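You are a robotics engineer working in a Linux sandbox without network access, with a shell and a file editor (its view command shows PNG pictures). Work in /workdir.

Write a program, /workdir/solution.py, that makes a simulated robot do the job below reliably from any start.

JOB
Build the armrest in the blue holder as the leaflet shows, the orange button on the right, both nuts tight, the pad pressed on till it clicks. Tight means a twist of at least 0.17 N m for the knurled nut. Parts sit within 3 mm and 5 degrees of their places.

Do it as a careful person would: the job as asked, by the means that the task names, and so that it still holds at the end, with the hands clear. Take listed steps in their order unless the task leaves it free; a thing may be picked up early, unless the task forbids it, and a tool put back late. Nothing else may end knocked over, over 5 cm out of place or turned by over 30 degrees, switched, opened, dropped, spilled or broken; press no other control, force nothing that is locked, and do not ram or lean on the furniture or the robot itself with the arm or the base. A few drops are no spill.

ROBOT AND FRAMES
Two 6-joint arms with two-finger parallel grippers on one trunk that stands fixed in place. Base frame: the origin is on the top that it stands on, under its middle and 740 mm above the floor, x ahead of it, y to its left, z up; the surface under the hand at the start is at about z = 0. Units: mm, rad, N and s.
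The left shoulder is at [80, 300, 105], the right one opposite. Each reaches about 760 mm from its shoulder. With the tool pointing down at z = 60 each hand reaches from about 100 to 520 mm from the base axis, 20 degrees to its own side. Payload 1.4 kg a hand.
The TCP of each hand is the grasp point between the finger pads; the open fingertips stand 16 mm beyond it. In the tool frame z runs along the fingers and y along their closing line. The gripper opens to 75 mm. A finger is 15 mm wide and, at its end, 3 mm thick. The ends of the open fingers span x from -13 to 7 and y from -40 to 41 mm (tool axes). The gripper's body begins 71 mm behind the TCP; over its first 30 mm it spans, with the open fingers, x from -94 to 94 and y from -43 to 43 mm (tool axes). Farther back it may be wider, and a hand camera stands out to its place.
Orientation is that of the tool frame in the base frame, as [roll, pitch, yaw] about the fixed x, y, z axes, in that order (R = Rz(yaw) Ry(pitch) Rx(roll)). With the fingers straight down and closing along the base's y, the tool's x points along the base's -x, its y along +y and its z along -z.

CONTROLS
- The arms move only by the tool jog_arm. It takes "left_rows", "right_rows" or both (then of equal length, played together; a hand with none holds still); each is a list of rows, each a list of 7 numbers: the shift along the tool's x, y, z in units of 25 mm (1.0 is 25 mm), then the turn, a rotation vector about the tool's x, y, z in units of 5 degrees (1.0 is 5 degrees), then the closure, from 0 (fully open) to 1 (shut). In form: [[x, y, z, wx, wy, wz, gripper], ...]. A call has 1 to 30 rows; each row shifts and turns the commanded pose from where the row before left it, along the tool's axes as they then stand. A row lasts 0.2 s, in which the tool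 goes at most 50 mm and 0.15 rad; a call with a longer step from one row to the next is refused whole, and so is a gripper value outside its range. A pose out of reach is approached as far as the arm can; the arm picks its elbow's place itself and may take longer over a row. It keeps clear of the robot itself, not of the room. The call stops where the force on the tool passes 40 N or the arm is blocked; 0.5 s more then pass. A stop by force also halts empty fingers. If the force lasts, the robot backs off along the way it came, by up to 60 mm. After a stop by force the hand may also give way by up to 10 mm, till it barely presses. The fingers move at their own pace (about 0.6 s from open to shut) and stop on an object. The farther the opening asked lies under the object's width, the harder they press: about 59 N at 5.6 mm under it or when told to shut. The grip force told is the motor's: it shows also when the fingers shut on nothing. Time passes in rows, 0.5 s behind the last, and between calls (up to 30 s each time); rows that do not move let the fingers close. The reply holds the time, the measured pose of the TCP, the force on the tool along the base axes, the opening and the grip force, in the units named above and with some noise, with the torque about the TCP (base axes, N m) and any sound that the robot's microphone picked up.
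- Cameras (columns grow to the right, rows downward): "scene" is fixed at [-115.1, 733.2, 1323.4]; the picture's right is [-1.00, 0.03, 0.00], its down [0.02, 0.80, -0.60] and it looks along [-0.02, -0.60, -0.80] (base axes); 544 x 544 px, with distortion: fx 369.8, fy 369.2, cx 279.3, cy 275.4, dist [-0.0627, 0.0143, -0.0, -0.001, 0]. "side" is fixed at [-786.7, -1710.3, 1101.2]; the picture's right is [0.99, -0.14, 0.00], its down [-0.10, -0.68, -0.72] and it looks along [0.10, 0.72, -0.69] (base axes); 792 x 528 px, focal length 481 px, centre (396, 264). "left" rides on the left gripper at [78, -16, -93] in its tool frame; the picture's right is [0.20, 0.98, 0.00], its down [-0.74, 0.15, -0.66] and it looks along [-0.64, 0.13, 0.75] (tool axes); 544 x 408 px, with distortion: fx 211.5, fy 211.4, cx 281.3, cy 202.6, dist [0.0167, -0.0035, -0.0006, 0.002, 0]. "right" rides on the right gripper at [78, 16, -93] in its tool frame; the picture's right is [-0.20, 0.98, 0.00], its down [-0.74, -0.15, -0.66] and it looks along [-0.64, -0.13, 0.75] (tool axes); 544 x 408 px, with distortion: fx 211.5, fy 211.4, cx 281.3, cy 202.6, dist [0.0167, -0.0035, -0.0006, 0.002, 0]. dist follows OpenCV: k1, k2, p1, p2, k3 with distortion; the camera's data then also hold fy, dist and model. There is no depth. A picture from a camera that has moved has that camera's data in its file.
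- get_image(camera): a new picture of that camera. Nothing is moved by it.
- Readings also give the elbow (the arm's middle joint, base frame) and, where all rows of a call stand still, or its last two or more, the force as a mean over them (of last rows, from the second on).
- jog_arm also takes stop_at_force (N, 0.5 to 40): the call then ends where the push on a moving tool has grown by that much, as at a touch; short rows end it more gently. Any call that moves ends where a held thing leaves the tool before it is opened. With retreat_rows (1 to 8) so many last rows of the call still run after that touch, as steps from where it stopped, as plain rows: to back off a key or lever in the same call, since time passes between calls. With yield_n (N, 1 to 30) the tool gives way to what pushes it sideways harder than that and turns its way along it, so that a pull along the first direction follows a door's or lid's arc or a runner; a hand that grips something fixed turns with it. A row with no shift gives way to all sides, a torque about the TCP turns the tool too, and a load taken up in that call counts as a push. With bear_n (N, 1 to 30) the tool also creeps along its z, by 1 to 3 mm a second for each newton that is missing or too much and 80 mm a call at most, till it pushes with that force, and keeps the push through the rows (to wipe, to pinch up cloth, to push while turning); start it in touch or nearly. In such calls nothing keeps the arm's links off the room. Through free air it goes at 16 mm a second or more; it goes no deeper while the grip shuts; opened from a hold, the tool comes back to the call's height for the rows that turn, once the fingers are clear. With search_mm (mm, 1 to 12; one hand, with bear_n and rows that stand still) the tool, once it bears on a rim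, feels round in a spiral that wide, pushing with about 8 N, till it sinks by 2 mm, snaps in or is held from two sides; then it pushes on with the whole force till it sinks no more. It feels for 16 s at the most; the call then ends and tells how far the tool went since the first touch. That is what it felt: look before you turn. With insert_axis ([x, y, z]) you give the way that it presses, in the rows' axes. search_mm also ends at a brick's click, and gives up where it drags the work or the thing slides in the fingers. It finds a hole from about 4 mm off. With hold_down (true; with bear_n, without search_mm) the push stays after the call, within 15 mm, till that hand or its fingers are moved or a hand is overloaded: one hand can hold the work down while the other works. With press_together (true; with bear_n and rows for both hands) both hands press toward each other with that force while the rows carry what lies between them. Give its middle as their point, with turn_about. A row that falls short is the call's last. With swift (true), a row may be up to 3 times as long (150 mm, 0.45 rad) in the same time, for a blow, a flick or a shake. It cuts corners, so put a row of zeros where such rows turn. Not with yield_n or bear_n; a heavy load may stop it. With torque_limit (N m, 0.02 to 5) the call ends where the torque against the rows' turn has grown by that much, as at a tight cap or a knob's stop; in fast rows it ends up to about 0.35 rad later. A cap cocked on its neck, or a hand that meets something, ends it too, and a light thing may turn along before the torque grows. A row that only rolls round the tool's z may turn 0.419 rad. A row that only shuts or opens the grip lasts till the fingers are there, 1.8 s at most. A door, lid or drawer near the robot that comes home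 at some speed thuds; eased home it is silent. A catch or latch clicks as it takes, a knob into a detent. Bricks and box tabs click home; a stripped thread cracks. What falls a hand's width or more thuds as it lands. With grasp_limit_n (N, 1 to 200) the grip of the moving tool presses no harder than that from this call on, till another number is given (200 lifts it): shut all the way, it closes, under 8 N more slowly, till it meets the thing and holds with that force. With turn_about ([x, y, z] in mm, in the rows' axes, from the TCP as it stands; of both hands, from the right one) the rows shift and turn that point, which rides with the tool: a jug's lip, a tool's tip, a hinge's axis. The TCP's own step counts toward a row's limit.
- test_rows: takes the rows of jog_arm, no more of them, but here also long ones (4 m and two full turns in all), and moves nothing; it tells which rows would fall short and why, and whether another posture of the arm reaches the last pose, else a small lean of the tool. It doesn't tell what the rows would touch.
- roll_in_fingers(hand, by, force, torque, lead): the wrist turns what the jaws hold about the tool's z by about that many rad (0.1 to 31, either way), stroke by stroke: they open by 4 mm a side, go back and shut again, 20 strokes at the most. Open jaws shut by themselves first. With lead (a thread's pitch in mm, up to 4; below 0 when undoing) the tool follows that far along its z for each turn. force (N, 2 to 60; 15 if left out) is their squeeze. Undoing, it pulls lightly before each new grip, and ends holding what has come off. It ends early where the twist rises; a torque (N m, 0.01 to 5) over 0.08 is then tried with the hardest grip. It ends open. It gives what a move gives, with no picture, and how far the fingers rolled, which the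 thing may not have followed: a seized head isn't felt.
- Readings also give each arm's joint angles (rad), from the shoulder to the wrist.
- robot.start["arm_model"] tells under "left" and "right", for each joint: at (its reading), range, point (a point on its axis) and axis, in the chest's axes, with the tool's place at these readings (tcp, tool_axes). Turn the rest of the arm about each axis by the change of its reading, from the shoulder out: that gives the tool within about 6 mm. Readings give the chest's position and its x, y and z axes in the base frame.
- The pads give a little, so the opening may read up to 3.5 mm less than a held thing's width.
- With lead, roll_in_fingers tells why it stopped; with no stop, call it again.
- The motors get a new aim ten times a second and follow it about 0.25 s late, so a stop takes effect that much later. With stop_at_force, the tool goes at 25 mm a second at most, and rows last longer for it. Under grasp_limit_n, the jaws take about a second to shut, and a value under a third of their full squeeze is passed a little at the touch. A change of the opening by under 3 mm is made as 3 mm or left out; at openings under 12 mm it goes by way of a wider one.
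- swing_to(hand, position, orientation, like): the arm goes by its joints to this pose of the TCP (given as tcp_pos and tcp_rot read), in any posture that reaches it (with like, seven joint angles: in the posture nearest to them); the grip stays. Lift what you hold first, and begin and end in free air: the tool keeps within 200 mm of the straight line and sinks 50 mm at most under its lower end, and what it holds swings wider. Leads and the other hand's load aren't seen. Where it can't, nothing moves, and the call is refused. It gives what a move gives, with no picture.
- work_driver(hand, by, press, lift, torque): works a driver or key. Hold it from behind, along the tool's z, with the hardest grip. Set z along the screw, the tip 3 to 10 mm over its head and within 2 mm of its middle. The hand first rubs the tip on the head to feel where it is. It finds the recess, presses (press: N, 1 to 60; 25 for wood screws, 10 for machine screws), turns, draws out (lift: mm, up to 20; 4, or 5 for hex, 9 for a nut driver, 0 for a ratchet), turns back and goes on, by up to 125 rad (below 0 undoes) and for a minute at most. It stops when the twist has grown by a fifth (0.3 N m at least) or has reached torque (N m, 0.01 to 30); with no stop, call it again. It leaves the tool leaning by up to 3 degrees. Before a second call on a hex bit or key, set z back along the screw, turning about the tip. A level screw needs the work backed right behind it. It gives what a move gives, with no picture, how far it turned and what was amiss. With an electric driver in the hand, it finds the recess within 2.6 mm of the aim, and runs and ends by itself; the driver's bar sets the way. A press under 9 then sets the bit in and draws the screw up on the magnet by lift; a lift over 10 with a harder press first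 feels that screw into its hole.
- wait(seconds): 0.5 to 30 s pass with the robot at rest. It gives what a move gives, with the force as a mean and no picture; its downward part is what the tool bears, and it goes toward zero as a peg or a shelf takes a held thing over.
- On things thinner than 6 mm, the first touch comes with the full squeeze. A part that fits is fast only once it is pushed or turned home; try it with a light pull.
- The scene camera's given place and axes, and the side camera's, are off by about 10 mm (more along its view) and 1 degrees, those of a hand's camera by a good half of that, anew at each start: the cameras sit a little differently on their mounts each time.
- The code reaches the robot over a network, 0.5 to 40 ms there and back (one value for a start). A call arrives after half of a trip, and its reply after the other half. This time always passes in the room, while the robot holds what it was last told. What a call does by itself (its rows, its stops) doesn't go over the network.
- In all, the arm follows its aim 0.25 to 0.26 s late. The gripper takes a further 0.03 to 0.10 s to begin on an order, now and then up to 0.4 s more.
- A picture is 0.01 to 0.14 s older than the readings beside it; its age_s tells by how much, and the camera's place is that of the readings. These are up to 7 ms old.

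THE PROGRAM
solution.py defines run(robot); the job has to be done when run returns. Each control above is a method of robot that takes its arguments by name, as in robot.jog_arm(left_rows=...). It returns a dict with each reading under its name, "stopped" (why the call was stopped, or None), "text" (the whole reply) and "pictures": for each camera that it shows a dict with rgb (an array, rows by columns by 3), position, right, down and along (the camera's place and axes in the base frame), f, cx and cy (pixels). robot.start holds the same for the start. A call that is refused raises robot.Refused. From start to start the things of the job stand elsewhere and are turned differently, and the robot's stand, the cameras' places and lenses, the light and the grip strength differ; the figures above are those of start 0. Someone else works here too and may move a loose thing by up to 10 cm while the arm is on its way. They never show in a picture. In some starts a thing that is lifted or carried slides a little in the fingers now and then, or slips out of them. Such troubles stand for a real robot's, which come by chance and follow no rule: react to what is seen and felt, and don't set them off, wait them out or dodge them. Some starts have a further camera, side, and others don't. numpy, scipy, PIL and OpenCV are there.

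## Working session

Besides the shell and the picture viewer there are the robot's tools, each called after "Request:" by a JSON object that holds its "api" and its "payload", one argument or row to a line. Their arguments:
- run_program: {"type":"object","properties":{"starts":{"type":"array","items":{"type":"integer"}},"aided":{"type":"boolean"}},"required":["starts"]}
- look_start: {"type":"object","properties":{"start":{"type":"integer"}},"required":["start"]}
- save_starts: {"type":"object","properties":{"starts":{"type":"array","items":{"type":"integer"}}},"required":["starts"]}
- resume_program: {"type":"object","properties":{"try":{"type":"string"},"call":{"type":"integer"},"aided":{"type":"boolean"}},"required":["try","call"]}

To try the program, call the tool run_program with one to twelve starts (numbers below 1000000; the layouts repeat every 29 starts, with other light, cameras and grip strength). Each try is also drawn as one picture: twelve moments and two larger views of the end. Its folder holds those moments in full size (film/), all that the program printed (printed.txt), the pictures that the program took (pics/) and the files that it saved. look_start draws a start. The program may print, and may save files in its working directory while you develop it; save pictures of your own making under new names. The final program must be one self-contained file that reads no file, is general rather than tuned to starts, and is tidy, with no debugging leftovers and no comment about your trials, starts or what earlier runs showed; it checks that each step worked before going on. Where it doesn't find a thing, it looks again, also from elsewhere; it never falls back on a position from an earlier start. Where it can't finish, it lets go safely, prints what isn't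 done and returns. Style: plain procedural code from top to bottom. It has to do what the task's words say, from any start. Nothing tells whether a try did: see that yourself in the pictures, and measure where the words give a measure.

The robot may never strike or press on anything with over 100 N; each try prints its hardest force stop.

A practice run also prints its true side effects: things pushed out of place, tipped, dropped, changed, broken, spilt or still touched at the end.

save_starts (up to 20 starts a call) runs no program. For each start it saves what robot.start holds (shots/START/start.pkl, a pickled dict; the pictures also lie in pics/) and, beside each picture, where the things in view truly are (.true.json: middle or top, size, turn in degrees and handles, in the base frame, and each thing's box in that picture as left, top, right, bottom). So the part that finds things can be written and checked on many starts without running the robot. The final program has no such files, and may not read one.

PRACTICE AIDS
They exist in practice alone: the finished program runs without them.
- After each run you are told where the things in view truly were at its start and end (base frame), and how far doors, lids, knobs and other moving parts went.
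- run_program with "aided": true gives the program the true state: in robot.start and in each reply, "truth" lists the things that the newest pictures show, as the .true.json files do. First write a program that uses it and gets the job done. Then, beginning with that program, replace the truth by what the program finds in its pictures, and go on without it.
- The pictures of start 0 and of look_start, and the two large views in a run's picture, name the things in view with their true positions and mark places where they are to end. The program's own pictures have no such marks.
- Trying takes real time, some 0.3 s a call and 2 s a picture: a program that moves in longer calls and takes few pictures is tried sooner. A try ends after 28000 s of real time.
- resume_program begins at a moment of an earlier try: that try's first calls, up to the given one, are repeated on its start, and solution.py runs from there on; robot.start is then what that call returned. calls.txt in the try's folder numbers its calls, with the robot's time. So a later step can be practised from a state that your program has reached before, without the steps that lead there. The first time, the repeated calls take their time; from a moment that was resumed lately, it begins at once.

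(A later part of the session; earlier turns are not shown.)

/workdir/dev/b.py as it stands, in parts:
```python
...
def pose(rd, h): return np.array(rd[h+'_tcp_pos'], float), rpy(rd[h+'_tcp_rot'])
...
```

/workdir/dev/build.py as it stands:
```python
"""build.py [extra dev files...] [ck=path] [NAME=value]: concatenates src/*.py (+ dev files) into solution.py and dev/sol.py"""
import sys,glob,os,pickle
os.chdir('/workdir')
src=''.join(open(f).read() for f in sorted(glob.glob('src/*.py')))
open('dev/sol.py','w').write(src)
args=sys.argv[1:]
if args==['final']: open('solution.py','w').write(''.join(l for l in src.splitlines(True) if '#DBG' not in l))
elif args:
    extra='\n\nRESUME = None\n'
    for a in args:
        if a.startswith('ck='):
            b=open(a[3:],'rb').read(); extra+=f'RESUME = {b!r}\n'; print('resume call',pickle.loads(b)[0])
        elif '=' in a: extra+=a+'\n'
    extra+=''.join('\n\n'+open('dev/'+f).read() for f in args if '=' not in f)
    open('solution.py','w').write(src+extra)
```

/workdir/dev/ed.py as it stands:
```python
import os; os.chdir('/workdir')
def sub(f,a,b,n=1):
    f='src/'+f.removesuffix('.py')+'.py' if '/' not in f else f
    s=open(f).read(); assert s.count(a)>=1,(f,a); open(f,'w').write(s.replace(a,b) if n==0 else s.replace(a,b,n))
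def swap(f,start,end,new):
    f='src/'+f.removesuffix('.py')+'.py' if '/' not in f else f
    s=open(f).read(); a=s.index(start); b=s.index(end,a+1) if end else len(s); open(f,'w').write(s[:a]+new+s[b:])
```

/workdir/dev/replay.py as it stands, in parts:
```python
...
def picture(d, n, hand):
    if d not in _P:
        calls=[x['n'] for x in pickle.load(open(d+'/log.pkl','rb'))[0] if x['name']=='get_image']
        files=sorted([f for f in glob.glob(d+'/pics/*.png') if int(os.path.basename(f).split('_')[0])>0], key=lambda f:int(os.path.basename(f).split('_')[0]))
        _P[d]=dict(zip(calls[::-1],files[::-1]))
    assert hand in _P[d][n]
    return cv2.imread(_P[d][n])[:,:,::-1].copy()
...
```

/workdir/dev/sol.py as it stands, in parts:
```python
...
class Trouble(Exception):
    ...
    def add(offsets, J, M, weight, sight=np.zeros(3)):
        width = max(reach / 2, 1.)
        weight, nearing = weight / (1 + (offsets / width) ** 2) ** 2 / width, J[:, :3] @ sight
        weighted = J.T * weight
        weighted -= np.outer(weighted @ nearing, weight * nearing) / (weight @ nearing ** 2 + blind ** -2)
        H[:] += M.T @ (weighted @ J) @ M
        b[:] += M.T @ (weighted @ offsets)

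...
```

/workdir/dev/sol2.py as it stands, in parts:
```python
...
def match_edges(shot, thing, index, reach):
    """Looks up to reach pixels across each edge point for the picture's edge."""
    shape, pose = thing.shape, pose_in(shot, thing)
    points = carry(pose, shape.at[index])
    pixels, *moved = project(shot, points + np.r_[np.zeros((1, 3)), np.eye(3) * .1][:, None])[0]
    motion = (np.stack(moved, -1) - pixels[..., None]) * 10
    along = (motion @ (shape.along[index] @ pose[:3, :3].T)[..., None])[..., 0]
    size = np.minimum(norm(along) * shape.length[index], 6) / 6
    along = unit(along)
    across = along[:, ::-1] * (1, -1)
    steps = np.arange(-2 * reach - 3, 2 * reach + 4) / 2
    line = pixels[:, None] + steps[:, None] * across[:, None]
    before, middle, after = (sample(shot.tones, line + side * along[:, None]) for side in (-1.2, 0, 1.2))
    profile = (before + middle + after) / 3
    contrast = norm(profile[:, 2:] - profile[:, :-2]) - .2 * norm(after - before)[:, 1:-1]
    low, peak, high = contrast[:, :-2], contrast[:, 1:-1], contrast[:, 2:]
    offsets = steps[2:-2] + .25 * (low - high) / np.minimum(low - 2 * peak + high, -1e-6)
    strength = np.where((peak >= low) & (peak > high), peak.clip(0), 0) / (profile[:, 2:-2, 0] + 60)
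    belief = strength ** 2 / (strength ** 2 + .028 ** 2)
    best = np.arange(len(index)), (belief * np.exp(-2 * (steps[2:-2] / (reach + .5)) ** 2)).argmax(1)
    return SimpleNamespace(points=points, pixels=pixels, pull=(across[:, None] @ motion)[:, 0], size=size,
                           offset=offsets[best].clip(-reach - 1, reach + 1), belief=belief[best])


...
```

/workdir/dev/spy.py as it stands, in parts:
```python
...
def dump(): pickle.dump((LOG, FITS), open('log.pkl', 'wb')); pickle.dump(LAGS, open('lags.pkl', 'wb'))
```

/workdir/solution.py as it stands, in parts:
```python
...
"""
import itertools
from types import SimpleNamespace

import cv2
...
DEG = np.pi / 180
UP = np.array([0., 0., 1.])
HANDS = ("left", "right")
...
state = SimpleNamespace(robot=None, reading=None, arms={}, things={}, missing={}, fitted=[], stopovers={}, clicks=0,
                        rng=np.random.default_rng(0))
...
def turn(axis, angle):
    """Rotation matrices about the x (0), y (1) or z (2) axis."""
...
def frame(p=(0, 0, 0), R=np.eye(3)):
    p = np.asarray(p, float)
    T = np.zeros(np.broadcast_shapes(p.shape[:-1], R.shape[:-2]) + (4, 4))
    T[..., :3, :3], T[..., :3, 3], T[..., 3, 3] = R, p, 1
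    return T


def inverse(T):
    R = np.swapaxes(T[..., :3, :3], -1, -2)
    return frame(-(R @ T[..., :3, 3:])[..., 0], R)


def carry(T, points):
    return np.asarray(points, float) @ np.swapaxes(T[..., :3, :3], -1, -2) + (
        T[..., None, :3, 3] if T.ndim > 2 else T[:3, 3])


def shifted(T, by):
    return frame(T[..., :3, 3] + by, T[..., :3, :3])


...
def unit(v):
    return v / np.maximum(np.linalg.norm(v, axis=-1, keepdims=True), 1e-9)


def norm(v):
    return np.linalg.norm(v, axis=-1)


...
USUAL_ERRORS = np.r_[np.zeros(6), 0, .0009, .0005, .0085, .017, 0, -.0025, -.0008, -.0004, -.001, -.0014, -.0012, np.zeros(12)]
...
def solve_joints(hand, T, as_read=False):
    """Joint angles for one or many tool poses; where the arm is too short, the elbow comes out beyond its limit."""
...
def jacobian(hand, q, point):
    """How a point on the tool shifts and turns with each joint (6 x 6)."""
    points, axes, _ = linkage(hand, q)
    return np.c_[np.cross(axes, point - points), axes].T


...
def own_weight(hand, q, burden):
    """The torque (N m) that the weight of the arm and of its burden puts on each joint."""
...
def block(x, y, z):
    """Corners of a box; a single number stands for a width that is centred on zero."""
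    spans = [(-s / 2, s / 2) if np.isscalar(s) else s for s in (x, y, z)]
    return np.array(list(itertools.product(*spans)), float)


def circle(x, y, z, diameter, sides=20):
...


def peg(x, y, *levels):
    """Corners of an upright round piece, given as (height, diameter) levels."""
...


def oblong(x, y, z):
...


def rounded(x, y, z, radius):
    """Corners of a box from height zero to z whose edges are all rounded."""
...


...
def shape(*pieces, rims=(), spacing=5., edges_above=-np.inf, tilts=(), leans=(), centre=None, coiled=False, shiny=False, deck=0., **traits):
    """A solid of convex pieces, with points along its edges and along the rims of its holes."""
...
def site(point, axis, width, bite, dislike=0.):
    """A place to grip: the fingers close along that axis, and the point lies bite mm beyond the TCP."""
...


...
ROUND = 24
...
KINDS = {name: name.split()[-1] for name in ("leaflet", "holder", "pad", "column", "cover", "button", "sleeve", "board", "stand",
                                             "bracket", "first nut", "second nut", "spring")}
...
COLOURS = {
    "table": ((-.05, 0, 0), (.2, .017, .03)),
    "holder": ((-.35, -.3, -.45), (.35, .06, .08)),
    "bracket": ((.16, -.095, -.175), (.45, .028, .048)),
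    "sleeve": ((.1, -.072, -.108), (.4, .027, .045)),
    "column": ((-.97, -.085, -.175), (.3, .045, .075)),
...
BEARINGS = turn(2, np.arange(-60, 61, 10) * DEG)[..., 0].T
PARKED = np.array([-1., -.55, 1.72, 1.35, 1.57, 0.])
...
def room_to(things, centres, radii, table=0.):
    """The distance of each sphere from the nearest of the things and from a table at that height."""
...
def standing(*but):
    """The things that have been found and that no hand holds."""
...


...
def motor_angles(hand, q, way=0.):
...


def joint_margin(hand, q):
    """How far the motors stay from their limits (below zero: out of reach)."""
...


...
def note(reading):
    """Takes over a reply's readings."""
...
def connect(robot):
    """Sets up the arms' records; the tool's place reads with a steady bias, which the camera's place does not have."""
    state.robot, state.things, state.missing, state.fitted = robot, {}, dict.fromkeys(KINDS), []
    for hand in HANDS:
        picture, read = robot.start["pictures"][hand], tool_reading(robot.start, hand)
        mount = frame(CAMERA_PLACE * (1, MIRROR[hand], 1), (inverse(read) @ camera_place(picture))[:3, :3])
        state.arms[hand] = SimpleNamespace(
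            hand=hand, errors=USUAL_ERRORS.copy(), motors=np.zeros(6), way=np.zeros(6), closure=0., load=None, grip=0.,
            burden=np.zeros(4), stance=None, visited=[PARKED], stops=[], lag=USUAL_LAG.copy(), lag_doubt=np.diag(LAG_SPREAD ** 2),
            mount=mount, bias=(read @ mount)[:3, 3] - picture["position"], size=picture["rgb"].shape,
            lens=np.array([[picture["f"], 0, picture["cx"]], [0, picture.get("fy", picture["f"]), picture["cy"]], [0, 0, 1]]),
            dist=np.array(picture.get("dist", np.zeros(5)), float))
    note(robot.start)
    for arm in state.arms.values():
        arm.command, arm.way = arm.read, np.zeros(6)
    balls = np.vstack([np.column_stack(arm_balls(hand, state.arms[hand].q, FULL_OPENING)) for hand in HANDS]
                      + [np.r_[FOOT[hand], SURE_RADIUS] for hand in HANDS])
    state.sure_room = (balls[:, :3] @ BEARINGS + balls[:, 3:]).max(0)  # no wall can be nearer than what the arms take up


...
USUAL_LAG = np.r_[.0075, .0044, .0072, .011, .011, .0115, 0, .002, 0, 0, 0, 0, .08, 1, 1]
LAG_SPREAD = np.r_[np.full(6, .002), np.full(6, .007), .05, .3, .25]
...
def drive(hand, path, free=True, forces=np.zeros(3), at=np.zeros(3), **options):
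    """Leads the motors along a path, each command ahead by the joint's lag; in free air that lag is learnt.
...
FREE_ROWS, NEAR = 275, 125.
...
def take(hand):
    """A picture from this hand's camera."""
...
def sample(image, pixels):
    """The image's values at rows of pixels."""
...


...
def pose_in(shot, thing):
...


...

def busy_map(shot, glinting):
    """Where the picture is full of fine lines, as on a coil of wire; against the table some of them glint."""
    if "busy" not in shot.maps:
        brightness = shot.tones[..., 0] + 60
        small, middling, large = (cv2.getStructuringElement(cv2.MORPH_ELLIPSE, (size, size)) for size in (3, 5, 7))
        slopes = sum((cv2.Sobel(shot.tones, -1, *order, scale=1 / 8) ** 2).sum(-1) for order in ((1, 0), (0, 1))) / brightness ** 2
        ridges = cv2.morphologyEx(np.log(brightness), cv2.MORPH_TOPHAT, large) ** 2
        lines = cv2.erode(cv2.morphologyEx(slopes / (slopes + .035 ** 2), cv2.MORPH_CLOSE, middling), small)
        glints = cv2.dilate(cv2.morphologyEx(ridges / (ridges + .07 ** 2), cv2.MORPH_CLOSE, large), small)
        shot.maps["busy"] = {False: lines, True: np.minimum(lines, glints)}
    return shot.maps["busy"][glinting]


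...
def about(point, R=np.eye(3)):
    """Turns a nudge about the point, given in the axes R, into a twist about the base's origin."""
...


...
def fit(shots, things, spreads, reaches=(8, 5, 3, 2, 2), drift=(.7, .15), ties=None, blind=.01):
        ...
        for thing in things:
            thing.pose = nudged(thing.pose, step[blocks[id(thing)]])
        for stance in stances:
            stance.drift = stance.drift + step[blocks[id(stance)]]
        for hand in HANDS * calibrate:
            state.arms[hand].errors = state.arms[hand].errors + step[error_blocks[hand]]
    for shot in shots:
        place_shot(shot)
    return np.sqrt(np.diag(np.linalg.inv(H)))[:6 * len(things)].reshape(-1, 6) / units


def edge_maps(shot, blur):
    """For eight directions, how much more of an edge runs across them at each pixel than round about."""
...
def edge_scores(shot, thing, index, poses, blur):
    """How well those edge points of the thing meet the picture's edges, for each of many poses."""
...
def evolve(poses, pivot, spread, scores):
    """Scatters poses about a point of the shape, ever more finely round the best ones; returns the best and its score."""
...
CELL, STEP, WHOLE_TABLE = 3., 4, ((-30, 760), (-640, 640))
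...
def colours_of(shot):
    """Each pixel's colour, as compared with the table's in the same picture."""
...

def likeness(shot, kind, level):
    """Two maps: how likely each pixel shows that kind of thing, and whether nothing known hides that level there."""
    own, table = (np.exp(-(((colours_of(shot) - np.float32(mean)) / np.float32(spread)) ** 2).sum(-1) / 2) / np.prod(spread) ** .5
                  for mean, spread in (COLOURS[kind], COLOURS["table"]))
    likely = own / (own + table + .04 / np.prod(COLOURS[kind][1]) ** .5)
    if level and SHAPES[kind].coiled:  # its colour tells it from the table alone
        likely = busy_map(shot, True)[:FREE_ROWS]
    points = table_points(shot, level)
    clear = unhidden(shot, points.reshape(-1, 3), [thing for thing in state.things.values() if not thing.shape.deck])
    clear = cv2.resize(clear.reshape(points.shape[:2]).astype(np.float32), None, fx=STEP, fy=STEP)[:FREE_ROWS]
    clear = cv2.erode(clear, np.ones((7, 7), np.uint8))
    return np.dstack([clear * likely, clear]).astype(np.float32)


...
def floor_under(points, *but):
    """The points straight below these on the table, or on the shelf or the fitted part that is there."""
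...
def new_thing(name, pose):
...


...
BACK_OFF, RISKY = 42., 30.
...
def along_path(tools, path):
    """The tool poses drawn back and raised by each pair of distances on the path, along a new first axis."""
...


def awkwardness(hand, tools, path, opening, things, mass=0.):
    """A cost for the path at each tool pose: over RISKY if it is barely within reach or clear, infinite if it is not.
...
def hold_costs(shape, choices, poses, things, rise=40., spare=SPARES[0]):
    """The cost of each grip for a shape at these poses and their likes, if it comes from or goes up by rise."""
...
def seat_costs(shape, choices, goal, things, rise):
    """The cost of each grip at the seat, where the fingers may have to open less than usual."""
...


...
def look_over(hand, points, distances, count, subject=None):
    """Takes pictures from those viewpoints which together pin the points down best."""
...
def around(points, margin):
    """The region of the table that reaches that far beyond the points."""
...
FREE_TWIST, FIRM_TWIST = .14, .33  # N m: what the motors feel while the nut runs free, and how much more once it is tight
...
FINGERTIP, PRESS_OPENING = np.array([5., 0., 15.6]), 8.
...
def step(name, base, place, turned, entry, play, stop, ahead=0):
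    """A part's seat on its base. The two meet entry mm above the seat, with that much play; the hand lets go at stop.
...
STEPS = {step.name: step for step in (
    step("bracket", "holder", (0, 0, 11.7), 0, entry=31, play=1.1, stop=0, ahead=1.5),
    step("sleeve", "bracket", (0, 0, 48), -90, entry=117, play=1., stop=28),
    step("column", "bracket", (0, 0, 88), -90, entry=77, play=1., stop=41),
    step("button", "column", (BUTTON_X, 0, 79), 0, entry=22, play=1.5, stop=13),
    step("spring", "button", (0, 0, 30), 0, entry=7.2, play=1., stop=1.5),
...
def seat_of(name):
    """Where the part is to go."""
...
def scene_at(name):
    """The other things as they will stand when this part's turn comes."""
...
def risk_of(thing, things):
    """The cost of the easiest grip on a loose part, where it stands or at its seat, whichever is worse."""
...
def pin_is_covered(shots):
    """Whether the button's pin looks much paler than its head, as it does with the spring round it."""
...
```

```bash
cd /workdir && cat > dev/wrap.py <<'E'
import glob,tokenize,io,ast,os
os.chdir('/workdir'); W=120
for f in sorted(glob.glob('src/*.py')):
    s0=s=open(f).read(); skip=set()
    while True:
        L=s.split('\n'); long=[i for i,l in enumerate(L) if len(l)>W and '#DBG' not in l and l not in skip]
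        if not long: break
        i=long[0]; stack=[]; cands=[]; prev=None
        for t in tokenize.generate_tokens(io.StringIO(s).readline):
            if t.start[0]>i+1: break
            if t.start[0]==i+1 and stack and prev and prev.end[0]==i+1 and t.type not in (tokenize.COMMENT,tokenize.NL):
                kind=0 if prev.string==',' else .1 if t.string=='for' else .5 if t.string in ('if','else','and','or') else .7 if t.string in ('+','-') and prev.string not in '(,[=' else None
                if kind is not None and t.start[1]>stack[-1]+6:
                    rest=' '*stack[-1]+L[i][t.start[1]:]; first=L[i][:t.start[1]].rstrip()
                    if len(first)<=W and len(rest)<=W+25: cands.append((len(stack)+kind+(len(rest)>W)*2-len(first)/400+(len(rest.strip())<12)*.6,first,rest))
            if t.string in '([{' and t.type==tokenize.OP: stack.append(t.end[1])
            if t.string in ')]}' and t.type==tokenize.OP: stack.pop()
            prev=t
        if not cands: skip.add(L[i]); print('LEFT',f,i+1,L[i]); continue
        _,a,b=min(cands); L[i:i+1]=[a,b]; s='\n'.join(L); print(a);print(b)
    assert ast.dump(ast.parse(s))==ast.dump(ast.parse(s0))
    import sys
    if sys.argv[1:]: open(f,'w').write(s)
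E
python dev/wrap.py
```

```text
USUAL_ERRORS = np.r_[np.zeros(6), 0, .0009, .0005, .0085, .017, 0, -.0025, -.0008, -.0004, -.001, -.0014, -.0012,
                     np.zeros(12)]
    return np.c_[corners[:, :2],
                 np.where(corners[:, 2] > z / 2, z, 0)][abs(abs(corners[:, 2] - z / 2) - z / 2 + radius) < .01]
    return np.vstack([block(x, y, (z[0], z[1] - bevel)),
                      oblong(np.add(x, (bevel, -bevel)), np.add(y, (bevel, -bevel)), z[1])])
def shape(*pieces, rims=(), spacing=5., edges_above=-np.inf, tilts=(), leans=(), centre=None, coiled=False, shiny=False,
          deck=0., **traits):
    return SimpleNamespace(pieces=solids, rests=rests[:1 + len(tilts)], leans=rests[1 + len(tilts):],
                           centre=middle if centre is None else np.array(centre, float),
                           at=at[keep], along=along[keep], n1=n1[keep], n2=n2[keep], sharp=sharp[keep] & (not coiled),
                           coiled=coiled, shiny=shiny, deck=deck,
                     rims=[(circle(x, 0, 6, 9.5), UP) for x in (60, 100)], spins=1, mass=.55, shiny=True,
                     centre=(28, 0, 44), tilts=[(0, 90), (0, -90), (1, -90)],
                     sites=[site((0, 0, z), 0, 6, 2) for z in (75, 110, 145)]
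                     + [site((0, 0, z), 1, 40, 6) for z in (75, 110, 145)]
                     + [site((x, 0, 3), 2, 6, 2) for x in (40, 80)]
                     + [site((0, 0, 30), 1, 50, 6), site((35, 0, 4), 1, 50, 12, 5)]),
                    sites=[site((x, 0, 98), 1, 40, 3, .3) for x in (0, -25, 25, -55, 55)]
                    + [site((0, 0, z), axis, width, bite)
    "spring": shape(peg(0, 0, (0, 10.8), (11.5, 10.8)), spacing=1.5, spins=ROUND, mass=.002, coiled=True,
                    tilts=[(0, 90)],
                    sites=[site((0, 0, 8.5), 1, 10.8, 12.5), site((0, 0, 5.75), 2, 11.5, 14, 4),
                           site((0, 0, 5.75), 2, 11.5, 17, 8)]),
                   spins=2, mass=.06, tilts=[(0, 90)],
                   sites=[site((x, 0, 15), 1, 47, 6) for x in (0, -30, 30, -60, 60)]),
    "nut": shape(peg(0, 0, (.1, 22.5), (10.9, 22.5)), spacing=3, spins=ROUND, mass=.02, tilts=[(0, 90)],
                 leans=[(0, 36)],
    "pad": shape(rounded(215, 58, 31, 4.7), spins=2, mass=.1, tilts=[(0, 90)],
                 sites=[site((x, 0, 17), 1, 58, 6) for x in (0, -35, 35, -70, 70)]),
KINDS = {name: name.split()[-1]
         for name in ("leaflet", "holder", "pad", "column", "cover", "button", "sleeve", "board", "stand",
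MAST = np.vstack([(0, 0, 0, 60), np.linspace((0, 0, 40, 32), (0, 0, 160, 32), 4),
                  np.linspace((-14, 0, 100, 32), (-164, 0, 518, 32), 11),
    others = standing() + ([SimpleNamespace(shape=other.load.shape, pose=other.pose @ other.load.pose)]
                           if other.load else [])
            burden=np.zeros(4), stance=None, visited=[PARKED], stops=[], lag=USUAL_LAG.copy(),
                                           lag_doubt=np.diag(LAG_SPREAD ** 2),
            lens=np.array([[picture["f"], 0, picture["cx"]], [0, picture.get("fy", picture["f"]), picture["cy"]],
                           [0, 0, 1]]),
    state.sure_room = (balls[:, :3] @ BEARINGS
                       + balls[:, 3:]).max(0)  # no wall can be nearer than what the arms take up
            return note(state.robot.swing_to(hand=hand, position=list(T[:3, 3] + arm.bias),
                                             like=list(np.insert(motors, 2, 0)),
    aims = np.vstack([raised, state.arms[hand].visited[:-13:-1],
                      between + spread * .25 * np.linspace(3, 12, 900)[:, None] ** state.rng.random((900, 1)) ** .5])
LEFT src/d_arm.py 311     """Waypoints in joint space to the goal, clear of all that is known: free legs grow from both ends until they meet."""
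    if arm.stance is None or abs(arm.stance.motors - arm.motors).max() > .0015 or abs(arm.stance.opening
                                                                                      - arm.opening) > 1:
        slopes = sum((cv2.Sobel(shot.tones, -1, *order, scale=1 / 8) ** 2).sum(-1)
                     for order in ((1, 0), (0, 1))) / brightness ** 2
LEFT src/e_see.py 140     """Looks up to reach pixels across each edge point for the picture's edge; very near edges count in coarser pixels."""
    steps, coarse = np.arange(-2 * reach - 3,
                              2 * reach + 4) / 2, np.maximum(NEAR / norm(points - shot.pose[:3, 3]), 1)[:, None]
            J, load = jacobian(stance.hand, stance.q, np.zeros(3)), own_weight(stance.hand, stance.motors,
                                                                               stance.burden)
                M[:, blocks[id(thing)]] = about(pose_in(shot, thing)[:3, 3],
                                                parent.pose[:3, :3] if parent else np.eye(3))
                match.size * match.belief * (1 if id(thing) in blocks else .3),
                unit(match.points.mean(0) - shot.pose[:3, 3]))
        dx, dy = (cv2.Sobel(shot.tones, -1, *order, scale=1 / 8) / (shot.tones[..., :1] + 60)
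                  for order in ((1, 0), (0, 1)))
    return (edge_maps(shot, blur)[sector, row,
                                  column] * seen * np.minimum(norm(along) * shape.length[index], 6)).sum(-1)
LEFT src/e_see.py 317     """Scatters poses about a point of the shape, ever more finely round the best ones; returns the best and its score."""
        poses = np.vstack([poses, frame(at + scatter[:, :3],
                                        Rotation.from_rotvec(scatter[:, 3:]).as_matrix()) @ shifted(parents, -at)])
    scores = [lambda poses,
              blur=blur: sum(edge_scores(shot, thing, index, poses, blur) for shot, index in zip(shots, edges))
    own, table = (np.exp(-(((colours_of(shot)
                             - np.float32(mean)) / np.float32(spread)) ** 2).sum(-1) / 2) / np.prod(spread) ** .5
        total += sample(maps, pixels) * (seen * (400 / np.maximum(norm(points - shot.pose[:3, 3]),
                                                                  250)) ** 2)[..., None]
LEFT src/f_find.py 82     """The places and headings in the region (x and y spans) at which the inner points, and not the outer, show the colour."""
    grid = floor_under(np.stack(np.meshgrid(*[np.arange(*span, CELL) for span in region], level, indexing="ij"),
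                                -1)[:, :, 0])
LEFT src/f_find.py 194     """Seeks a missing thing in the pictures: upright, then in its other ways to rest, then upright again, until it is sure."""
        points.append((first.pose[:3, 3]
                       + a * length[:, None])[meet & (norm(normal) > .15) & (length > 0) & (length < 900)])
LEFT src/g_plan.py 8 SWING_LOAD = 2.  # kg mm about the closing line that count as one unit of cost, since they make a part swing in the fingers
LEFT src/g_plan.py 31     """The ways to grip a shape that stay clear of it, as a table of hand, width, dislike and tool pose in the shape's frame."""
        found += [(hand, place.width, place.dislike + 1 / min(room, 1), hold) for room,
                  hold in zip(clear, holds) if room > .5]
LEFT src/g_plan.py 53     Poses cost more if the mass makes the arm sag far, if the camera's view is barred or if the hand was stopped at a like one.
    return drive(hand, np.linspace(arm.motors, arm.motors + move - slack, int(min(norm(by[:3]) / 3, 3)) + 2)[1:],
                 **options)
    stance = SimpleNamespace(hand=hand, motors=motor_angles(hand, q), way=np.zeros(6), opening=arm.opening,
                             burden=arm.burden,
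    for names, least in ((("holder", "pad"), .45), (("column", "cover", "board", "stand", "bracket"), .33),
                         (KINDS, .4)):
            state.things["wall"] = new_thing("wall",
                                             frame(state.things["leaflet"].pose[:3, 3] + along @ (110, 0, 0), along))
LEFT src/h_z_look.py 131     state.table = ConvexHull(np.vstack(borne)[:, :2]).equations  # there is table at least between the things that it bears
LEFT src/h_z_look.py 155     """Looks for a missing part, first round where it was last, on the assembly and on the table, then all over the table."""
    for region, distances, count in rounds if last is None else [(around(last, 150), (170, 320), count)
                                                                 for count in (5, 8)] + rounds:
LEFT src/i_handle.py 130     """Measures, by default with the hand's own camera, how the held thing sits in the fingers; returns how far it has slid."""
    return awkwardness(hand, goals @ inverse(arm.load.pose), ((0, 0), (BACK_OFF, 0), (0, rise)),
                       arm.opening + 7, standing(),
    margins = joint_margin(hand, solve_joints(hand, along_path(goals @ inverse(thing.pose),
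                                                               ((0, 0), (0, rise))))).min(0)
LEFT src/i_handle.py 176     """Carries the held thing to rise above the goal, or more if it can; returns the like of the goal that it is over."""
LEFT src/i_handle.py 235     """The pose of a held thing, shifted along the line of sight of the hand's own camera, which cannot tell the difference."""
LEFT src/i_handle.py 251     """Fits the held thing and the assembly to pictures of which the first is the hand's own; returns how well they agree."""
LEFT src/j_nuts.py 6 FREE_TWIST, FIRM_TWIST = .14, .33  # N m: what the motors feel while the nut runs free, and how much more once it is tight
        centre = centre - sink * UP + .5 * across * ((carry(arm.pose @ inverse(plan.hold), np.zeros(3))
                                                      - centre) @ across)
    costs = np.array([awkwardness(hand, tools, ((0, 4), (0, 16)), PRESS_OPENING, standing(thing)) + leans
                      for hand in HANDS])
        stopped = drive(hand, np.array([low] * 3), free=False,
                        forces=np.linspace(-UP * pushing, -UP * force, 4)[1:], at=tip)
    return SimpleNamespace(name=name, base=base, seat=frame(place, turn(2, turned * DEG)), entry=entry,
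                           play=play, stop=stop,
    return (seat_of(step.base) if step.base in STEPS and step.base not in state.fitted
            else state.things[step.base].pose) @ step.seat
    return [new_thing(thing.name, seat_of(thing.name)) if thing.name in due else thing
            for thing in standing(state.things[name])]
    return max(hold_costs(thing.shape, choices, thing.pose, things).min(),
               seat_costs(thing.shape, choices, goal, things, rise).min())
        now, later = (hold_costs(other.shape, choices, other.pose, things).min()
                      for things in (standing(other), scene_at(other.name)))
        if np.isfinite(now) and (room_to([other], carry(path, thing.shape.outline), 0., -np.inf).min() < 12
                                 or later > now + RISKY
        redness.append(np.median(np.concatenate([sample(colours_of(shot), pixels[None])[0, seen, 1] for shot, pixels,
                                                 seen in views])))
        shots = look_over(hand, carry(thing.pose, thing.shape.outline), (120, 220), 3,
                          thing) if hand else [take(h) for h in HANDS]
        if length > 3 * thing.shape.reach and norm(off) < 3 and (pin_is_covered(shots) if thing.shape.coiled
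                                                                 else shown > .52):
```

```bash
cd /workdir && cat > dev/e.py <<'E'
from ed import *
def line(f,start,new,n=1):
    """replaces n lines from the one that holds start"""
    f='src/'+f+'.py'; L=open(f).read().split('\n'); i=[k for k,l in enumerate(L) if start in l]; assert len(i)==1,(f,start,i)
    L[i[0]:i[0]+n]=new.split('\n'); open(f,'w').write('\n'.join(L))
line('a_geo','USUAL_ERRORS = ','''USUAL_ERRORS = np.r_[np.zeros(6), 0, .0009, .0005, .0085, .017, 0,
                     -.0025, -.0008, -.0004, -.001, -.0014, -.0012, np.zeros(12)]''')
line('b_shapes','return np.c_[corners[:, :2], np.where','''    corners = corners[abs(abs(corners[:, 2] - z / 2) - z / 2 + radius) < .01]
    return np.c_[corners[:, :2], np.where(corners[:, 2] > z / 2, z, 0)]''')
line('b_shapes','return np.vstack([block(x, y, (z[0], z[1] - bevel))','''    inset = np.array([bevel, -bevel])
    return np.vstack([block(x, y, (z[0], z[1] - bevel)), oblong(x + inset, y + inset, z[1])])''')
line('b_shapes','def shape(','''def shape(*pieces, rims=(), spacing=5., edges_above=-np.inf, tilts=(), leans=(), centre=None, coiled=False,
          shiny=False, deck=0., **traits):''')
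line('b_shapes','return SimpleNamespace(pieces=solids','''    return SimpleNamespace(
        pieces=solids, corners=corners, outline=outline, middle=middle, reach=norm(corners - middle).max(),
        centre=middle if centre is None else np.array(centre, float), coiled=coiled, shiny=shiny, deck=deck,
        rests=rests[:1 + len(tilts)], leans=rests[1 + len(tilts):], at=at[keep], along=along[keep], n1=n1[keep],
        n2=n2[keep], sharp=sharp[keep] & (not coiled), length=length[keep, 0], on_rim=on_rim[keep], **traits)''',4)
line('c_parts','rims=[(circle(x, 0, 6, 9.5), UP)','''                     rims=[(circle(x, 0, 6, 9.5), UP) for x in (60, 100)],
                     spins=1, mass=.55, shiny=True, centre=(28, 0, 44), tilts=[(0, 90), (0, -90), (1, -90)],
                     sites=[*[site((0, 0, z), 0, 6, 2) for z in (75, 110, 145)],
                            *[site((0, 0, z), 1, 40, 6) for z in (75, 110, 145)],
                            *[site((x, 0, 3), 2, 6, 2) for x in (40, 80)],
                            site((0, 0, 30), 1, 50, 6), site((35, 0, 4), 1, 50, 12, 5)]),''',3)
line('c_parts','sites=[site((x, 0, 98)','''                    sites=[site((x, 0, 98), 1, 40, 3, .3) for x in (0, -25, 25, -55, 55)]
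                    + [site((0, 0, z), *across) for z in (45, 65) for across in ((1, 26, 4), (0, 56, 7))]),''',2)
line('c_parts','"spring": shape(','''    "spring": shape(peg(0, 0, (0, 10.8), (11.5, 10.8)), spacing=1.5, spins=ROUND, mass=.002, coiled=True,
                    tilts=[(0, 90)],
                    sites=[site((0, 0, 8.5), 1, 10.8, 12.5),
                           site((0, 0, 5.75), 2, 11.5, 14, 4), site((0, 0, 5.75), 2, 11.5, 17, 8)]),''',2)
line('c_parts','spins=2, mass=.06','''                   spins=2, mass=.06, tilts=[(0, 90)],
                   sites=[site((x, 0, 15), 1, 47, 6) for x in (0, -30, 30, -60, 60)]),''')
line('c_parts','"nut": shape(','''    "nut": shape(peg(0, 0, (.1, 22.5), (10.9, 22.5)), spacing=3, spins=ROUND, mass=.02,
                 tilts=[(0, 90)], leans=[(0, 36)],''')
line('c_parts','"pad": shape(','''    "pad": shape(rounded(215, 58, 31, 4.7), spins=2, mass=.1, tilts=[(0, 90)],
                 sites=[site((x, 0, 17), 1, 58, 6) for x in (0, -35, 35, -70, 70)]),''')
line('c_parts','KINDS = ','''KINDS = {name: name.split()[-1] for name in ("leaflet", "holder", "pad", "column", "cover", "button", "sleeve",
                                             "board", "stand", "bracket", "first nut", "second nut", "spring")}''',2)
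line('d_arm','MAST = np','''MAST = np.vstack([(0, 0, 0, 60), np.linspace((0, 0, 40, 32), (0, 0, 160, 32), 4),
                  np.linspace((-14, 0, 100, 32), (-164, 0, 518, 32), 11),''')
line('d_arm','others = standing() + (','''    others = standing()
    if other.load:
        others.append(SimpleNamespace(shape=other.load.shape, pose=other.pose @ other.load.pose))''')
line('d_arm','state.arms[hand] = SimpleNamespace(','''        fx, fy = picture["f"], picture.get("fy", picture["f"])
        state.arms[hand] = SimpleNamespace(
            hand=hand, errors=USUAL_ERRORS.copy(), motors=np.zeros(6), way=np.zeros(6), closure=0., load=None, grip=0.,
            burden=np.zeros(4), stance=None, visited=[PARKED], stops=[],
            lag=USUAL_LAG.copy(), lag_doubt=np.diag(LAG_SPREAD ** 2),
            mount=mount, bias=(read @ mount)[:3, 3] - picture["position"], size=picture["rgb"].shape,
            lens=np.array([[fx, 0, picture["cx"]], [0, fy, picture["cy"]], [0, 0, 1]]),''',5)
line('d_arm','state.sure_room = ','''    state.sure_room = (balls[:, :3] @ BEARINGS + balls[:, 3:]).max(0)  # no wall can be where the arms are''')
line('d_arm','return note(state.robot.swing_to(','''            return note(state.robot.swing_to(
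                hand=hand, position=list(T[:3, 3] + arm.bias), like=list(np.insert(motors, 2, 0)),
                orientation=list(Rotation.from_matrix(T[:3, :3]).as_euler("xyz"))))''',2)
line('d_arm','aims = np.vstack([raised','''    daring = .25 * np.linspace(3, 12, 900)[:, None] ** state.rng.random((900, 1)) ** .5
    aims = np.vstack([raised, state.arms[hand].visited[:-13:-1], between + spread * daring])''')
line('d_arm','"""Waypoints in joint space to','''    """Waypoints in joint space to the goal, clear of all that is known: legs grow from both ends until they meet."""''')
line('d_arm','"""Sets up the arms\' records','''    """Sets up the arms' records; the tool's place reads with a steady bias, which the camera's place does not have."""''')
line('e_see','if arm.stance is None or abs','''    moved = abs(arm.stance.motors - arm.motors).max() if arm.stance else np.inf
    if moved > .0015 or abs(arm.stance.opening - arm.opening) > 1:
        arm.stance = SimpleNamespace(hand=hand, motors=arm.motors, way=arm.way, opening=arm.opening, burden=arm.burden,
                                     drift=arm.stance.drift if moved < .35 else np.zeros(6))''',4)
line('e_see','slopes = sum(','''        slopes = sum((slope ** 2).sum(-1) for slope in slopes_of(shot)) / brightness ** 2''')
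sub('e_see','def busy_map','''def slopes_of(shot):
    """How the tones change from column to column and from row to row."""
    return [cv2.Sobel(shot.tones, -1, *order, scale=1 / 8) for order in ((1, 0), (0, 1))]


def busy_map''')
line('e_see','dx, dy = (cv2.Sobel','''        dx, dy = (slope / (shot.tones[..., :1] + 60) for slope in slopes_of(shot))''')
line('e_see','"""Looks up to reach pixels','''    """Looks up to reach pixels across each edge point for the picture's edge; for very near ones, pixels are coarse."""''')
line('e_see','steps, coarse = ','''    steps = np.arange(-2 * reach - 3, 2 * reach + 4) / 2
    coarse = np.maximum(NEAR / norm(points - shot.pose[:3, 3]), 1)[:, None]''')
line('e_see','J, load = jacobian','''            J = jacobian(stance.hand, stance.q, np.zeros(3))
            load = own_weight(stance.hand, stance.motors, stance.burden)''')
line('e_see','M[:, blocks[id(thing)]] = about','''                axes = parent.pose[:3, :3] if parent else np.eye(3)
                M[:, blocks[id(thing)]] = about(pose_in(shot, thing)[:3, 3], axes)''')
line('e_see','match.size * match.belief * (1 if','''                match.size * match.belief * (1 if id(thing) in blocks else .3),
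                unit(match.points.mean(0) - shot.pose[:3, 3]))''')
sub('e_see','''    return np.sqrt(np.diag(np.linalg.inv(H)))[:6 * len(things)].reshape(-1, 6) / units
''','')
line('e_see','return (edge_maps(shot, blur)[sector','''    sizes = np.minimum(norm(along) * shape.length[index], 6)
    return (edge_maps(shot, blur)[sector, row, column] * seen * sizes).sum(-1)''')
line('e_see','"""Scatters poses about','''    """Scatters poses about a point of the shape, ever more finely round the best; returns the best and its score."""''')
line('e_see','poses = np.vstack([poses, frame(at','''        changes = frame(at + scatter[:, :3], Rotation.from_rotvec(scatter[:, 3:]).as_matrix())
        poses = np.vstack([poses, changes @ shifted(parents, -at)])''')
line('e_see','scores = [lambda poses, blur','''
    def score(poses, blur):
        return sum(edge_scores(shot, thing, index, poses, blur) for shot, index in zip(shots, edges))

    thing.pose = evolve(thing.pose[None], pivot, spread, [partial(score, blur=blur) for blur in (3.5, 1.8, 1.)])[0]''',3)
sub('a_geo','import itertools\n','import itertools\nfrom functools import partial\n')
line('f_find','own, table = (np.exp','''    own, table = (odds_of(colours_of(shot), *COLOURS[name]) for name in (kind, "table"))''',2)
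sub('f_find','def likeness','''def odds_of(colours, mean, spread):
    return np.exp(-(((colours - np.float32(mean)) / np.float32(spread)) ** 2).sum(-1) / 2) / np.prod(spread) ** .5


def likeness''')
line('f_find','total += sample(maps, pixels)','''        nearness = 400 / np.maximum(norm(points - shot.pose[:3, 3]), 250)
        total += sample(maps, pixels) * (seen * nearness ** 2)[..., None]''')
line('f_find','"""The places and headings in the region','''    """The poses in the region (x and y spans) at which the inner points, and not the outer, show the colour."""''')
line('f_find','grid = floor_under(np.stack','''    grid = np.meshgrid(*[np.arange(*span, CELL) for span in region], level, indexing="ij")
    grid = floor_under(np.stack(grid, -1)[:, :, 0])''')
line('f_find','"""Seeks a missing thing in the pictures','''    """Seeks a missing thing in the pictures, until it is sure: upright, in its other ways to rest, upright again."""''')
line('f_find','points.append((first.pose[:3, 3] + a','''        good = meet & (norm(normal) > .15) & (length > 0) & (length < 900)
        points.append(first.pose[:3, 3] + a[good] * length[good, None])''')
line('g_plan','SWING_LOAD = 2.','''SWING_LOAD = 2.  # kg mm about the closing line that cost one unit, since they make a part swing in the fingers''')
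line('g_plan','"""The ways to grip a shape','''    """The ways to grip a shape that stay clear of it: a table of hand, width, dislike and tool pose on the shape."""''')
line('g_plan','found += [(hand, place.width','''        found += [(hand, place.width, place.dislike + 1 / min(room, 1), hold)
                  for room, hold in zip(clear, holds) if room > .5]''')
line('g_plan','Poses cost more if the mass','''    It costs more if the mass makes the arm sag far, if the camera's view is barred or if the hand was stopped there.''')
line('h_steer','return drive(hand, np.linspace(arm.motors','''    count = int(min(norm(by[:3]) / 3, 3)) + 2
    return drive(hand, np.linspace(arm.motors, arm.motors + move - slack, count)[1:], **options)''')
line('h_z_look','stance = SimpleNamespace(hand=hand, motors=motor_angles','''    stance = SimpleNamespace(hand=hand, motors=motor_angles(hand, q), way=np.zeros(6), opening=arm.opening,
                             burden=arm.burden, drift=np.zeros(6))''',2)
line('h_z_look','for names, least in (((','''    large, middling = ("holder", "pad"), ("column", "cover", "board", "stand", "bracket")
    for names, least in ((large, .45), (middling, .33), (KINDS, .4)):''')
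line('h_z_look','state.things["wall"] = new_thing','''            behind_leaflet = state.things["leaflet"].pose[:3, 3] + along @ (110, 0, 0)
            state.things["wall"] = new_thing("wall", frame(behind_leaflet, along))''')
line('h_z_look','state.table = ConvexHull','''    state.table = ConvexHull(np.vstack(borne)[:, :2]).equations  # there is table between the things that it bears''')
line('h_z_look','"""Looks for a missing part, first','''    """Looks for a missing part: round where it was last, on the assembly and on the table, then all over the table."""''')
line('h_z_look','for region, distances, count in rounds if','''    if last is not None:
        rounds = [(around(last, 150), (170, 320), count) for count in (5, 8)] + rounds
    for region, distances, count in rounds:''')
line('i_handle','"""Measures, by default with','''    """Measures, by default with the hand's own camera, how the held thing sits; returns how far it has slid."""''')
line('i_handle','return awkwardness(hand, goals @ inverse','''    tools, path = goals @ inverse(arm.load.pose), ((0, 0), (BACK_OFF, 0), (0, rise))
    return awkwardness(hand, tools, path, arm.opening + 7, standing(), arm.load.shape.mass)''',2)
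line('i_handle','margins = joint_margin(hand, solve_joints(hand, along_path','''    tools = along_path(goals @ inverse(thing.pose), ((0, 0), (0, rise)))
    margins = joint_margin(hand, solve_joints(hand, tools)).min(0)''')
line('i_handle','"""Carries the held thing to rise','''    """Carries the held thing to rise above the goal, or more if it can; returns the like of the goal that it chose."""''')
line('i_handle','"""The pose of a held thing, shifted','''    """The pose of a held thing, shifted along the line of sight of the hand's own camera, which can hardly tell."""''')
line('i_handle','"""Fits the held thing and the assembly to','''    """Fits the held thing and the assembly to pictures, the hand's own one first; returns how well they agree."""''')
line('j_nuts','FREE_TWIST, FIRM_TWIST =','''FREE_TWIST, FIRM_TWIST = .14, .33  # N m: what the motors feel while the nut runs free, and how much more when tight''')
line('j_nuts','centre = centre - sink * UP + .5','''        gripped_at = (arm.pose @ inverse(plan.hold))[:3, 3]
        centre = centre - sink * UP + .5 * across * ((gripped_at - centre) @ across)''')
line('k_job','costs = np.array([awkwardness(hand, tools, ((0, 4)','''    costs = np.array([awkwardness(hand, tools, ((0, 4), (0, 16)), PRESS_OPENING, standing(thing)) + leans
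                      for hand in HANDS])''')
line('k_job','stopped = drive(hand, np.array([low] * 3)','''        ramp = np.linspace(-UP * pushing, -UP * force, 4)[1:]
        stopped = drive(hand, np.array([low] * 3), free=False, forces=ramp, at=tip)''')
line('k_job','return SimpleNamespace(name=name, base=base','''    return SimpleNamespace(name=name, base=base, seat=frame(place, turn(2, turned * DEG)), entry=entry, play=play,
                           stop=stop, ahead=ahead)''',2)
line('k_job','return (seat_of(step.base) if','''    base_is_loose = step.base in STEPS and step.base not in state.fitted
    return (seat_of(step.base) if base_is_loose else state.things[step.base].pose) @ step.seat''')
line('k_job','return [new_thing(thing.name, seat_of','''    return [new_thing(thing.name, seat_of(thing.name)) if thing.name in due else thing
            for thing in standing(state.things[name])]''')
line('k_job','return max(hold_costs(thing.shape','''    return max(hold_costs(thing.shape, choices, thing.pose, things).min(),
               seat_costs(thing.shape, choices, goal, things, rise).min())''')
line('k_job','now, later = (hold_costs','''        now, later = (hold_costs(other.shape, choices, other.pose, things).min()
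                      for things in (standing(other), scene_at(other.name)))
        on_path = room_to([other], carry(path, thing.shape.outline), 0., -np.inf).min() < 12
        if np.isfinite(now) and (on_path or later > now + RISKY
                                 or hindered and risk_of(thing, standing(thing, other)) < RISKY):''',3)
line('k_job','redness.append(np.median','''        colours = [sample(colours_of(shot), pixels[None])[0, seen] for shot, pixels, seen in views]
        redness.append(np.median(np.vstack(colours)[:, 1]))''')
line('k_job','shots = look_over(hand, carry(thing.pose, thing.shape.outline), (120, 220), 3, thing) if hand','''        outline = carry(thing.pose, thing.shape.outline)
        shots = look_over(hand, outline, (120, 220), 3, thing) if hand else [take(side) for side in HANDS]''')
line('k_job','if length > 3 * thing.shape.reach','''        in_place = length > 3 * thing.shape.reach and norm(off) < 3
        if in_place and (pin_is_covered(shots) if thing.shape.coiled else shown > .52):''')
E
cd dev && python e.py && cd .. && grep -n "= *fit(\|(fit(" src/*.py; python dev/build.py final && awk 'length>120 {print FNR": "$0}' solution.py; cat > /tmp/chk.py <<'E'
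import ast,sys,builtins,symtable,numpy as np,importlib.util,glob
src=open('/workdir/solution.py').read(); g={}; exec(src,g)
old={}; exec(''.join(open(f).read() for f in sorted(glob.glob('/workdir/src_bak_049/*.py'))),old)
def walk(t):
    for s in t.get_symbols():
        if s.is_global() and s.is_referenced() and s.get_name() not in g and not hasattr(builtins,s.get_name()): print('UNDEFINED',t.get_name(),s.get_name())
        if t.get_type().name=='FUNCTION' and s.is_local() and s.is_assigned() and not s.is_referenced() and s.get_name()!='_' and not any(s.get_name() in [x.get_name() for x in c.get_symbols()] for c in t.get_children()): print('unused',t.get_name(),s.get_name())
    for c in t.get_children(): walk(c)
walk(symtable.symtable(src,'s','exec'))
names=[n.id for n in ast.walk(ast.parse(src)) if isinstance(n,ast.Name) and isinstance(n.ctx,ast.Load)]
print('never used',[k for k in g if k not in names and not k.startswith('__')])
for k,s in g['SHAPES'].items():
    o=old['SHAPES'][k]
    for a,v in vars(o).items():
        w=getattr(s,a)
        if a=='sites': assert all(str(vars(x))==str(vars(y)) for x,y in zip(v,w)) and len(v)==len(w),k
        elif a in('pieces','rests','leans'): assert all(np.allclose(x,y) for x,y in zip(v,w)),(k,a)
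        else: assert np.allclose(v,w),(k,a)
print('shapes same', np.allclose(g['MAST'],old['MAST']), np.allclose(g['USUAL_ERRORS'],old['USUAL_ERRORS']))
E
python /tmp/chk.py
```

```text
UNDEFINED top y
UNDEFINED top x
UNDEFINED top z
UNDEFINED top side
UNDEFINED top across
UNDEFINED top name
UNDEFINED top pair
UNDEFINED top piece
UNDEFINED top back
UNDEFINED top thick
UNDEFINED top i
unused rounded bulge
unused shape side
unused genexpr box
unused fit count
unused fit camera_motion
unused edge_maps direction
unused edge_maps belief
unused comb score
unused grips closing
unused grips leans
unused glide pivot
unused take_post shot
unused let_go others
unused worst_support shot
unused plan_strokes able
unused scene_at due
unused pin_is_covered button
unused pin_is_covered points
never used ['run']
shapes same True True
```

Request:
{"api": "run_program", "payload": {
  "starts": [177,178]
}}

```text
start 177: the program ran to its end; ended at 2125 s after 1102 calls; force stops 0; side effects: none; picture: runs/050_start177/film.png
truly, at the start (base frame, mm): arm bracket middle [495.0, 296.0, 83.0], turned 73.0 degrees; guide sleeve middle [301.0, 334.0, 20.0], turned 15.0 degrees; arm column middle [192.0, 390.0, 68.0], turned 94.0 degrees; height button middle [168.0, 136.0, 19.0], turned -43.0 degrees; head cover middle [338.0, -115.0, 13.0], turned -94.0 degrees; knurled nut middle [163.0, 11.0, 6.0], turned 129.0 degrees; knurled nut middle [276.0, -98.0, 14.0], turned 158.0 degrees; arm pad middle [440.0, -57.0, 16.0], turned -85.0 degrees; column stand middle [366.0, 500.0, 16.0], turned -90.0 degrees; fittings board middle [256.0, -30.0, 6.0], turned -90.0 degrees; leaflet middle [608.0, 24.0, 133.0], turned -91.0 degrees
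truly, at the end (base frame, mm): arm bracket middle [335.0, 200.0, 95.0], turned -91.0 degrees; guide sleeve middle [276.0, 200.0, 80.0], turned 90.0 degrees; arm column middle [276.0, 201.0, 168.0], turned -91.0 degrees; height button middle [276.0, 154.0, 198.0], turned -68.0 degrees; head cover middle [276.0, 201.0, 211.0], turned -91.0 degrees; knurled nut middle [277.0, 276.0, 229.0], turned 159.0 degrees; knurled nut middle [275.0, 126.0, 229.0], turned 93.0 degrees; arm pad middle [276.0, 201.0, 233.0], turned -91.0 degrees; column stand middle [366.0, 500.0, 16.0], turned -90.0 degrees
Trying again: the bracket has slipped out of the fingers.
Trying again: the pictures do not show clearly where the bracket is.
Trying again: the bracket is held in a way that does not suit its place.
Trying again: the bracket is held in a way that does not suit its place.
Trying again: the bracket is not where it was.
Done: the bracket.
Done: the sleeve.
Done: the column.
Trying again: the button is not where it was.
Trying again: the button does not go onto the column.
Done: the button.
Done: the spring.
Done: the cover.
Done: the first nut.
Done: the second nut.
Done: the pad.

start 178: the program ran to its end; ended at 1707 s after 891 calls; force stops 0; side effects: none; picture: runs/050_start178/film.png
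truly, at the start (base frame, mm): arm bracket middle [195.0, 69.0, 83.0], turned -157.0 degrees; guide sleeve middle [221.0, 286.0, 20.0], turned -147.0 degrees; arm column middle [568.0, 52.0, 68.0], turned 59.0 degrees; height button middle [112.0, -159.0, 19.0], turned 128.0 degrees; button spring middle [432.0, -86.0, 6.0], turned -20.0 degrees; head cover middle [349.0, -266.0, 13.0], turned 87.0 degrees; knurled nut middle [373.0, -139.0, 6.0], turned -45.0 degrees; knurled nut middle [259.0, -371.0, 11.0], turned 15.0 degrees; arm pad middle [437.0, -283.0, 16.0], turned 90.0 degrees; fittings board middle [242.0, -261.0, 6.0], turned -85.0 degrees; leaflet middle [615.0, -390.0, 133.0], turned -90.0 degrees; column stand middle [475.0, 100.0, 16.0], turned -53.0 degrees
truly, at the end (base frame, mm): arm bracket middle [335.0, -50.0, 95.0], turned -91.0 degrees; guide sleeve middle [276.0, -50.0, 80.0], turned 89.0 degrees; arm column middle [276.0, -50.0, 168.0], turned -91.0 degrees; height button middle [275.0, -96.0, 198.0], turned -158.0 degrees; head cover middle [276.0, -49.0, 211.0], turned 89.0 degrees; knurled nut middle [275.0, -125.0, 229.0], turned -107.0 degrees; knurled nut middle [277.0, 25.0, 229.0], turned 129.0 degrees; arm pad middle [276.0, -49.0, 233.0], turned 89.0 degrees; fittings board middle [242.0, -261.0, 6.0], turned -85.0 degrees
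Done: the bracket.
Trying again: the pictures do not show clearly where the sleeve is.
Done: the sleeve.
Trying again: the right arm was stopped on its way.
Trying again: the column has slipped out of the fingers.
Done: the column.
Done: the button.
Done: the spring.
Done: the cover.
Done: the first nut.
Done: the second nut.
Done: the pad.
```

```bash
cd /workdir; ls runs/050_start178 runs/050_start178/film | head -40; tail -5 runs/050_start178/calls.txt | cut -c1-250; grep -n -i "stop\|thud\|snap\|click" runs/050_start17[78]/calls.txt | cut -c1-220 | head -20
```

```text
runs/050_start178:
calls.txt
film
film.png
pics
printed.txt
solution.py

runs/050_start178/film:
00_0s.png
01_37s.png
02_81s.png
03_173s.png
04_261s.png
05_375s.png
06_560s.png
07_775s.png
08_1025s.png
09_1271s.png
10_1489s.png
11_1707s.png
887 1697.2 s jog_arm
888 1698.7 s jog_arm
889 1700.7 s jog_arm
890 1702.0 s jog_arm
891 1706.6 s jog_arm
```

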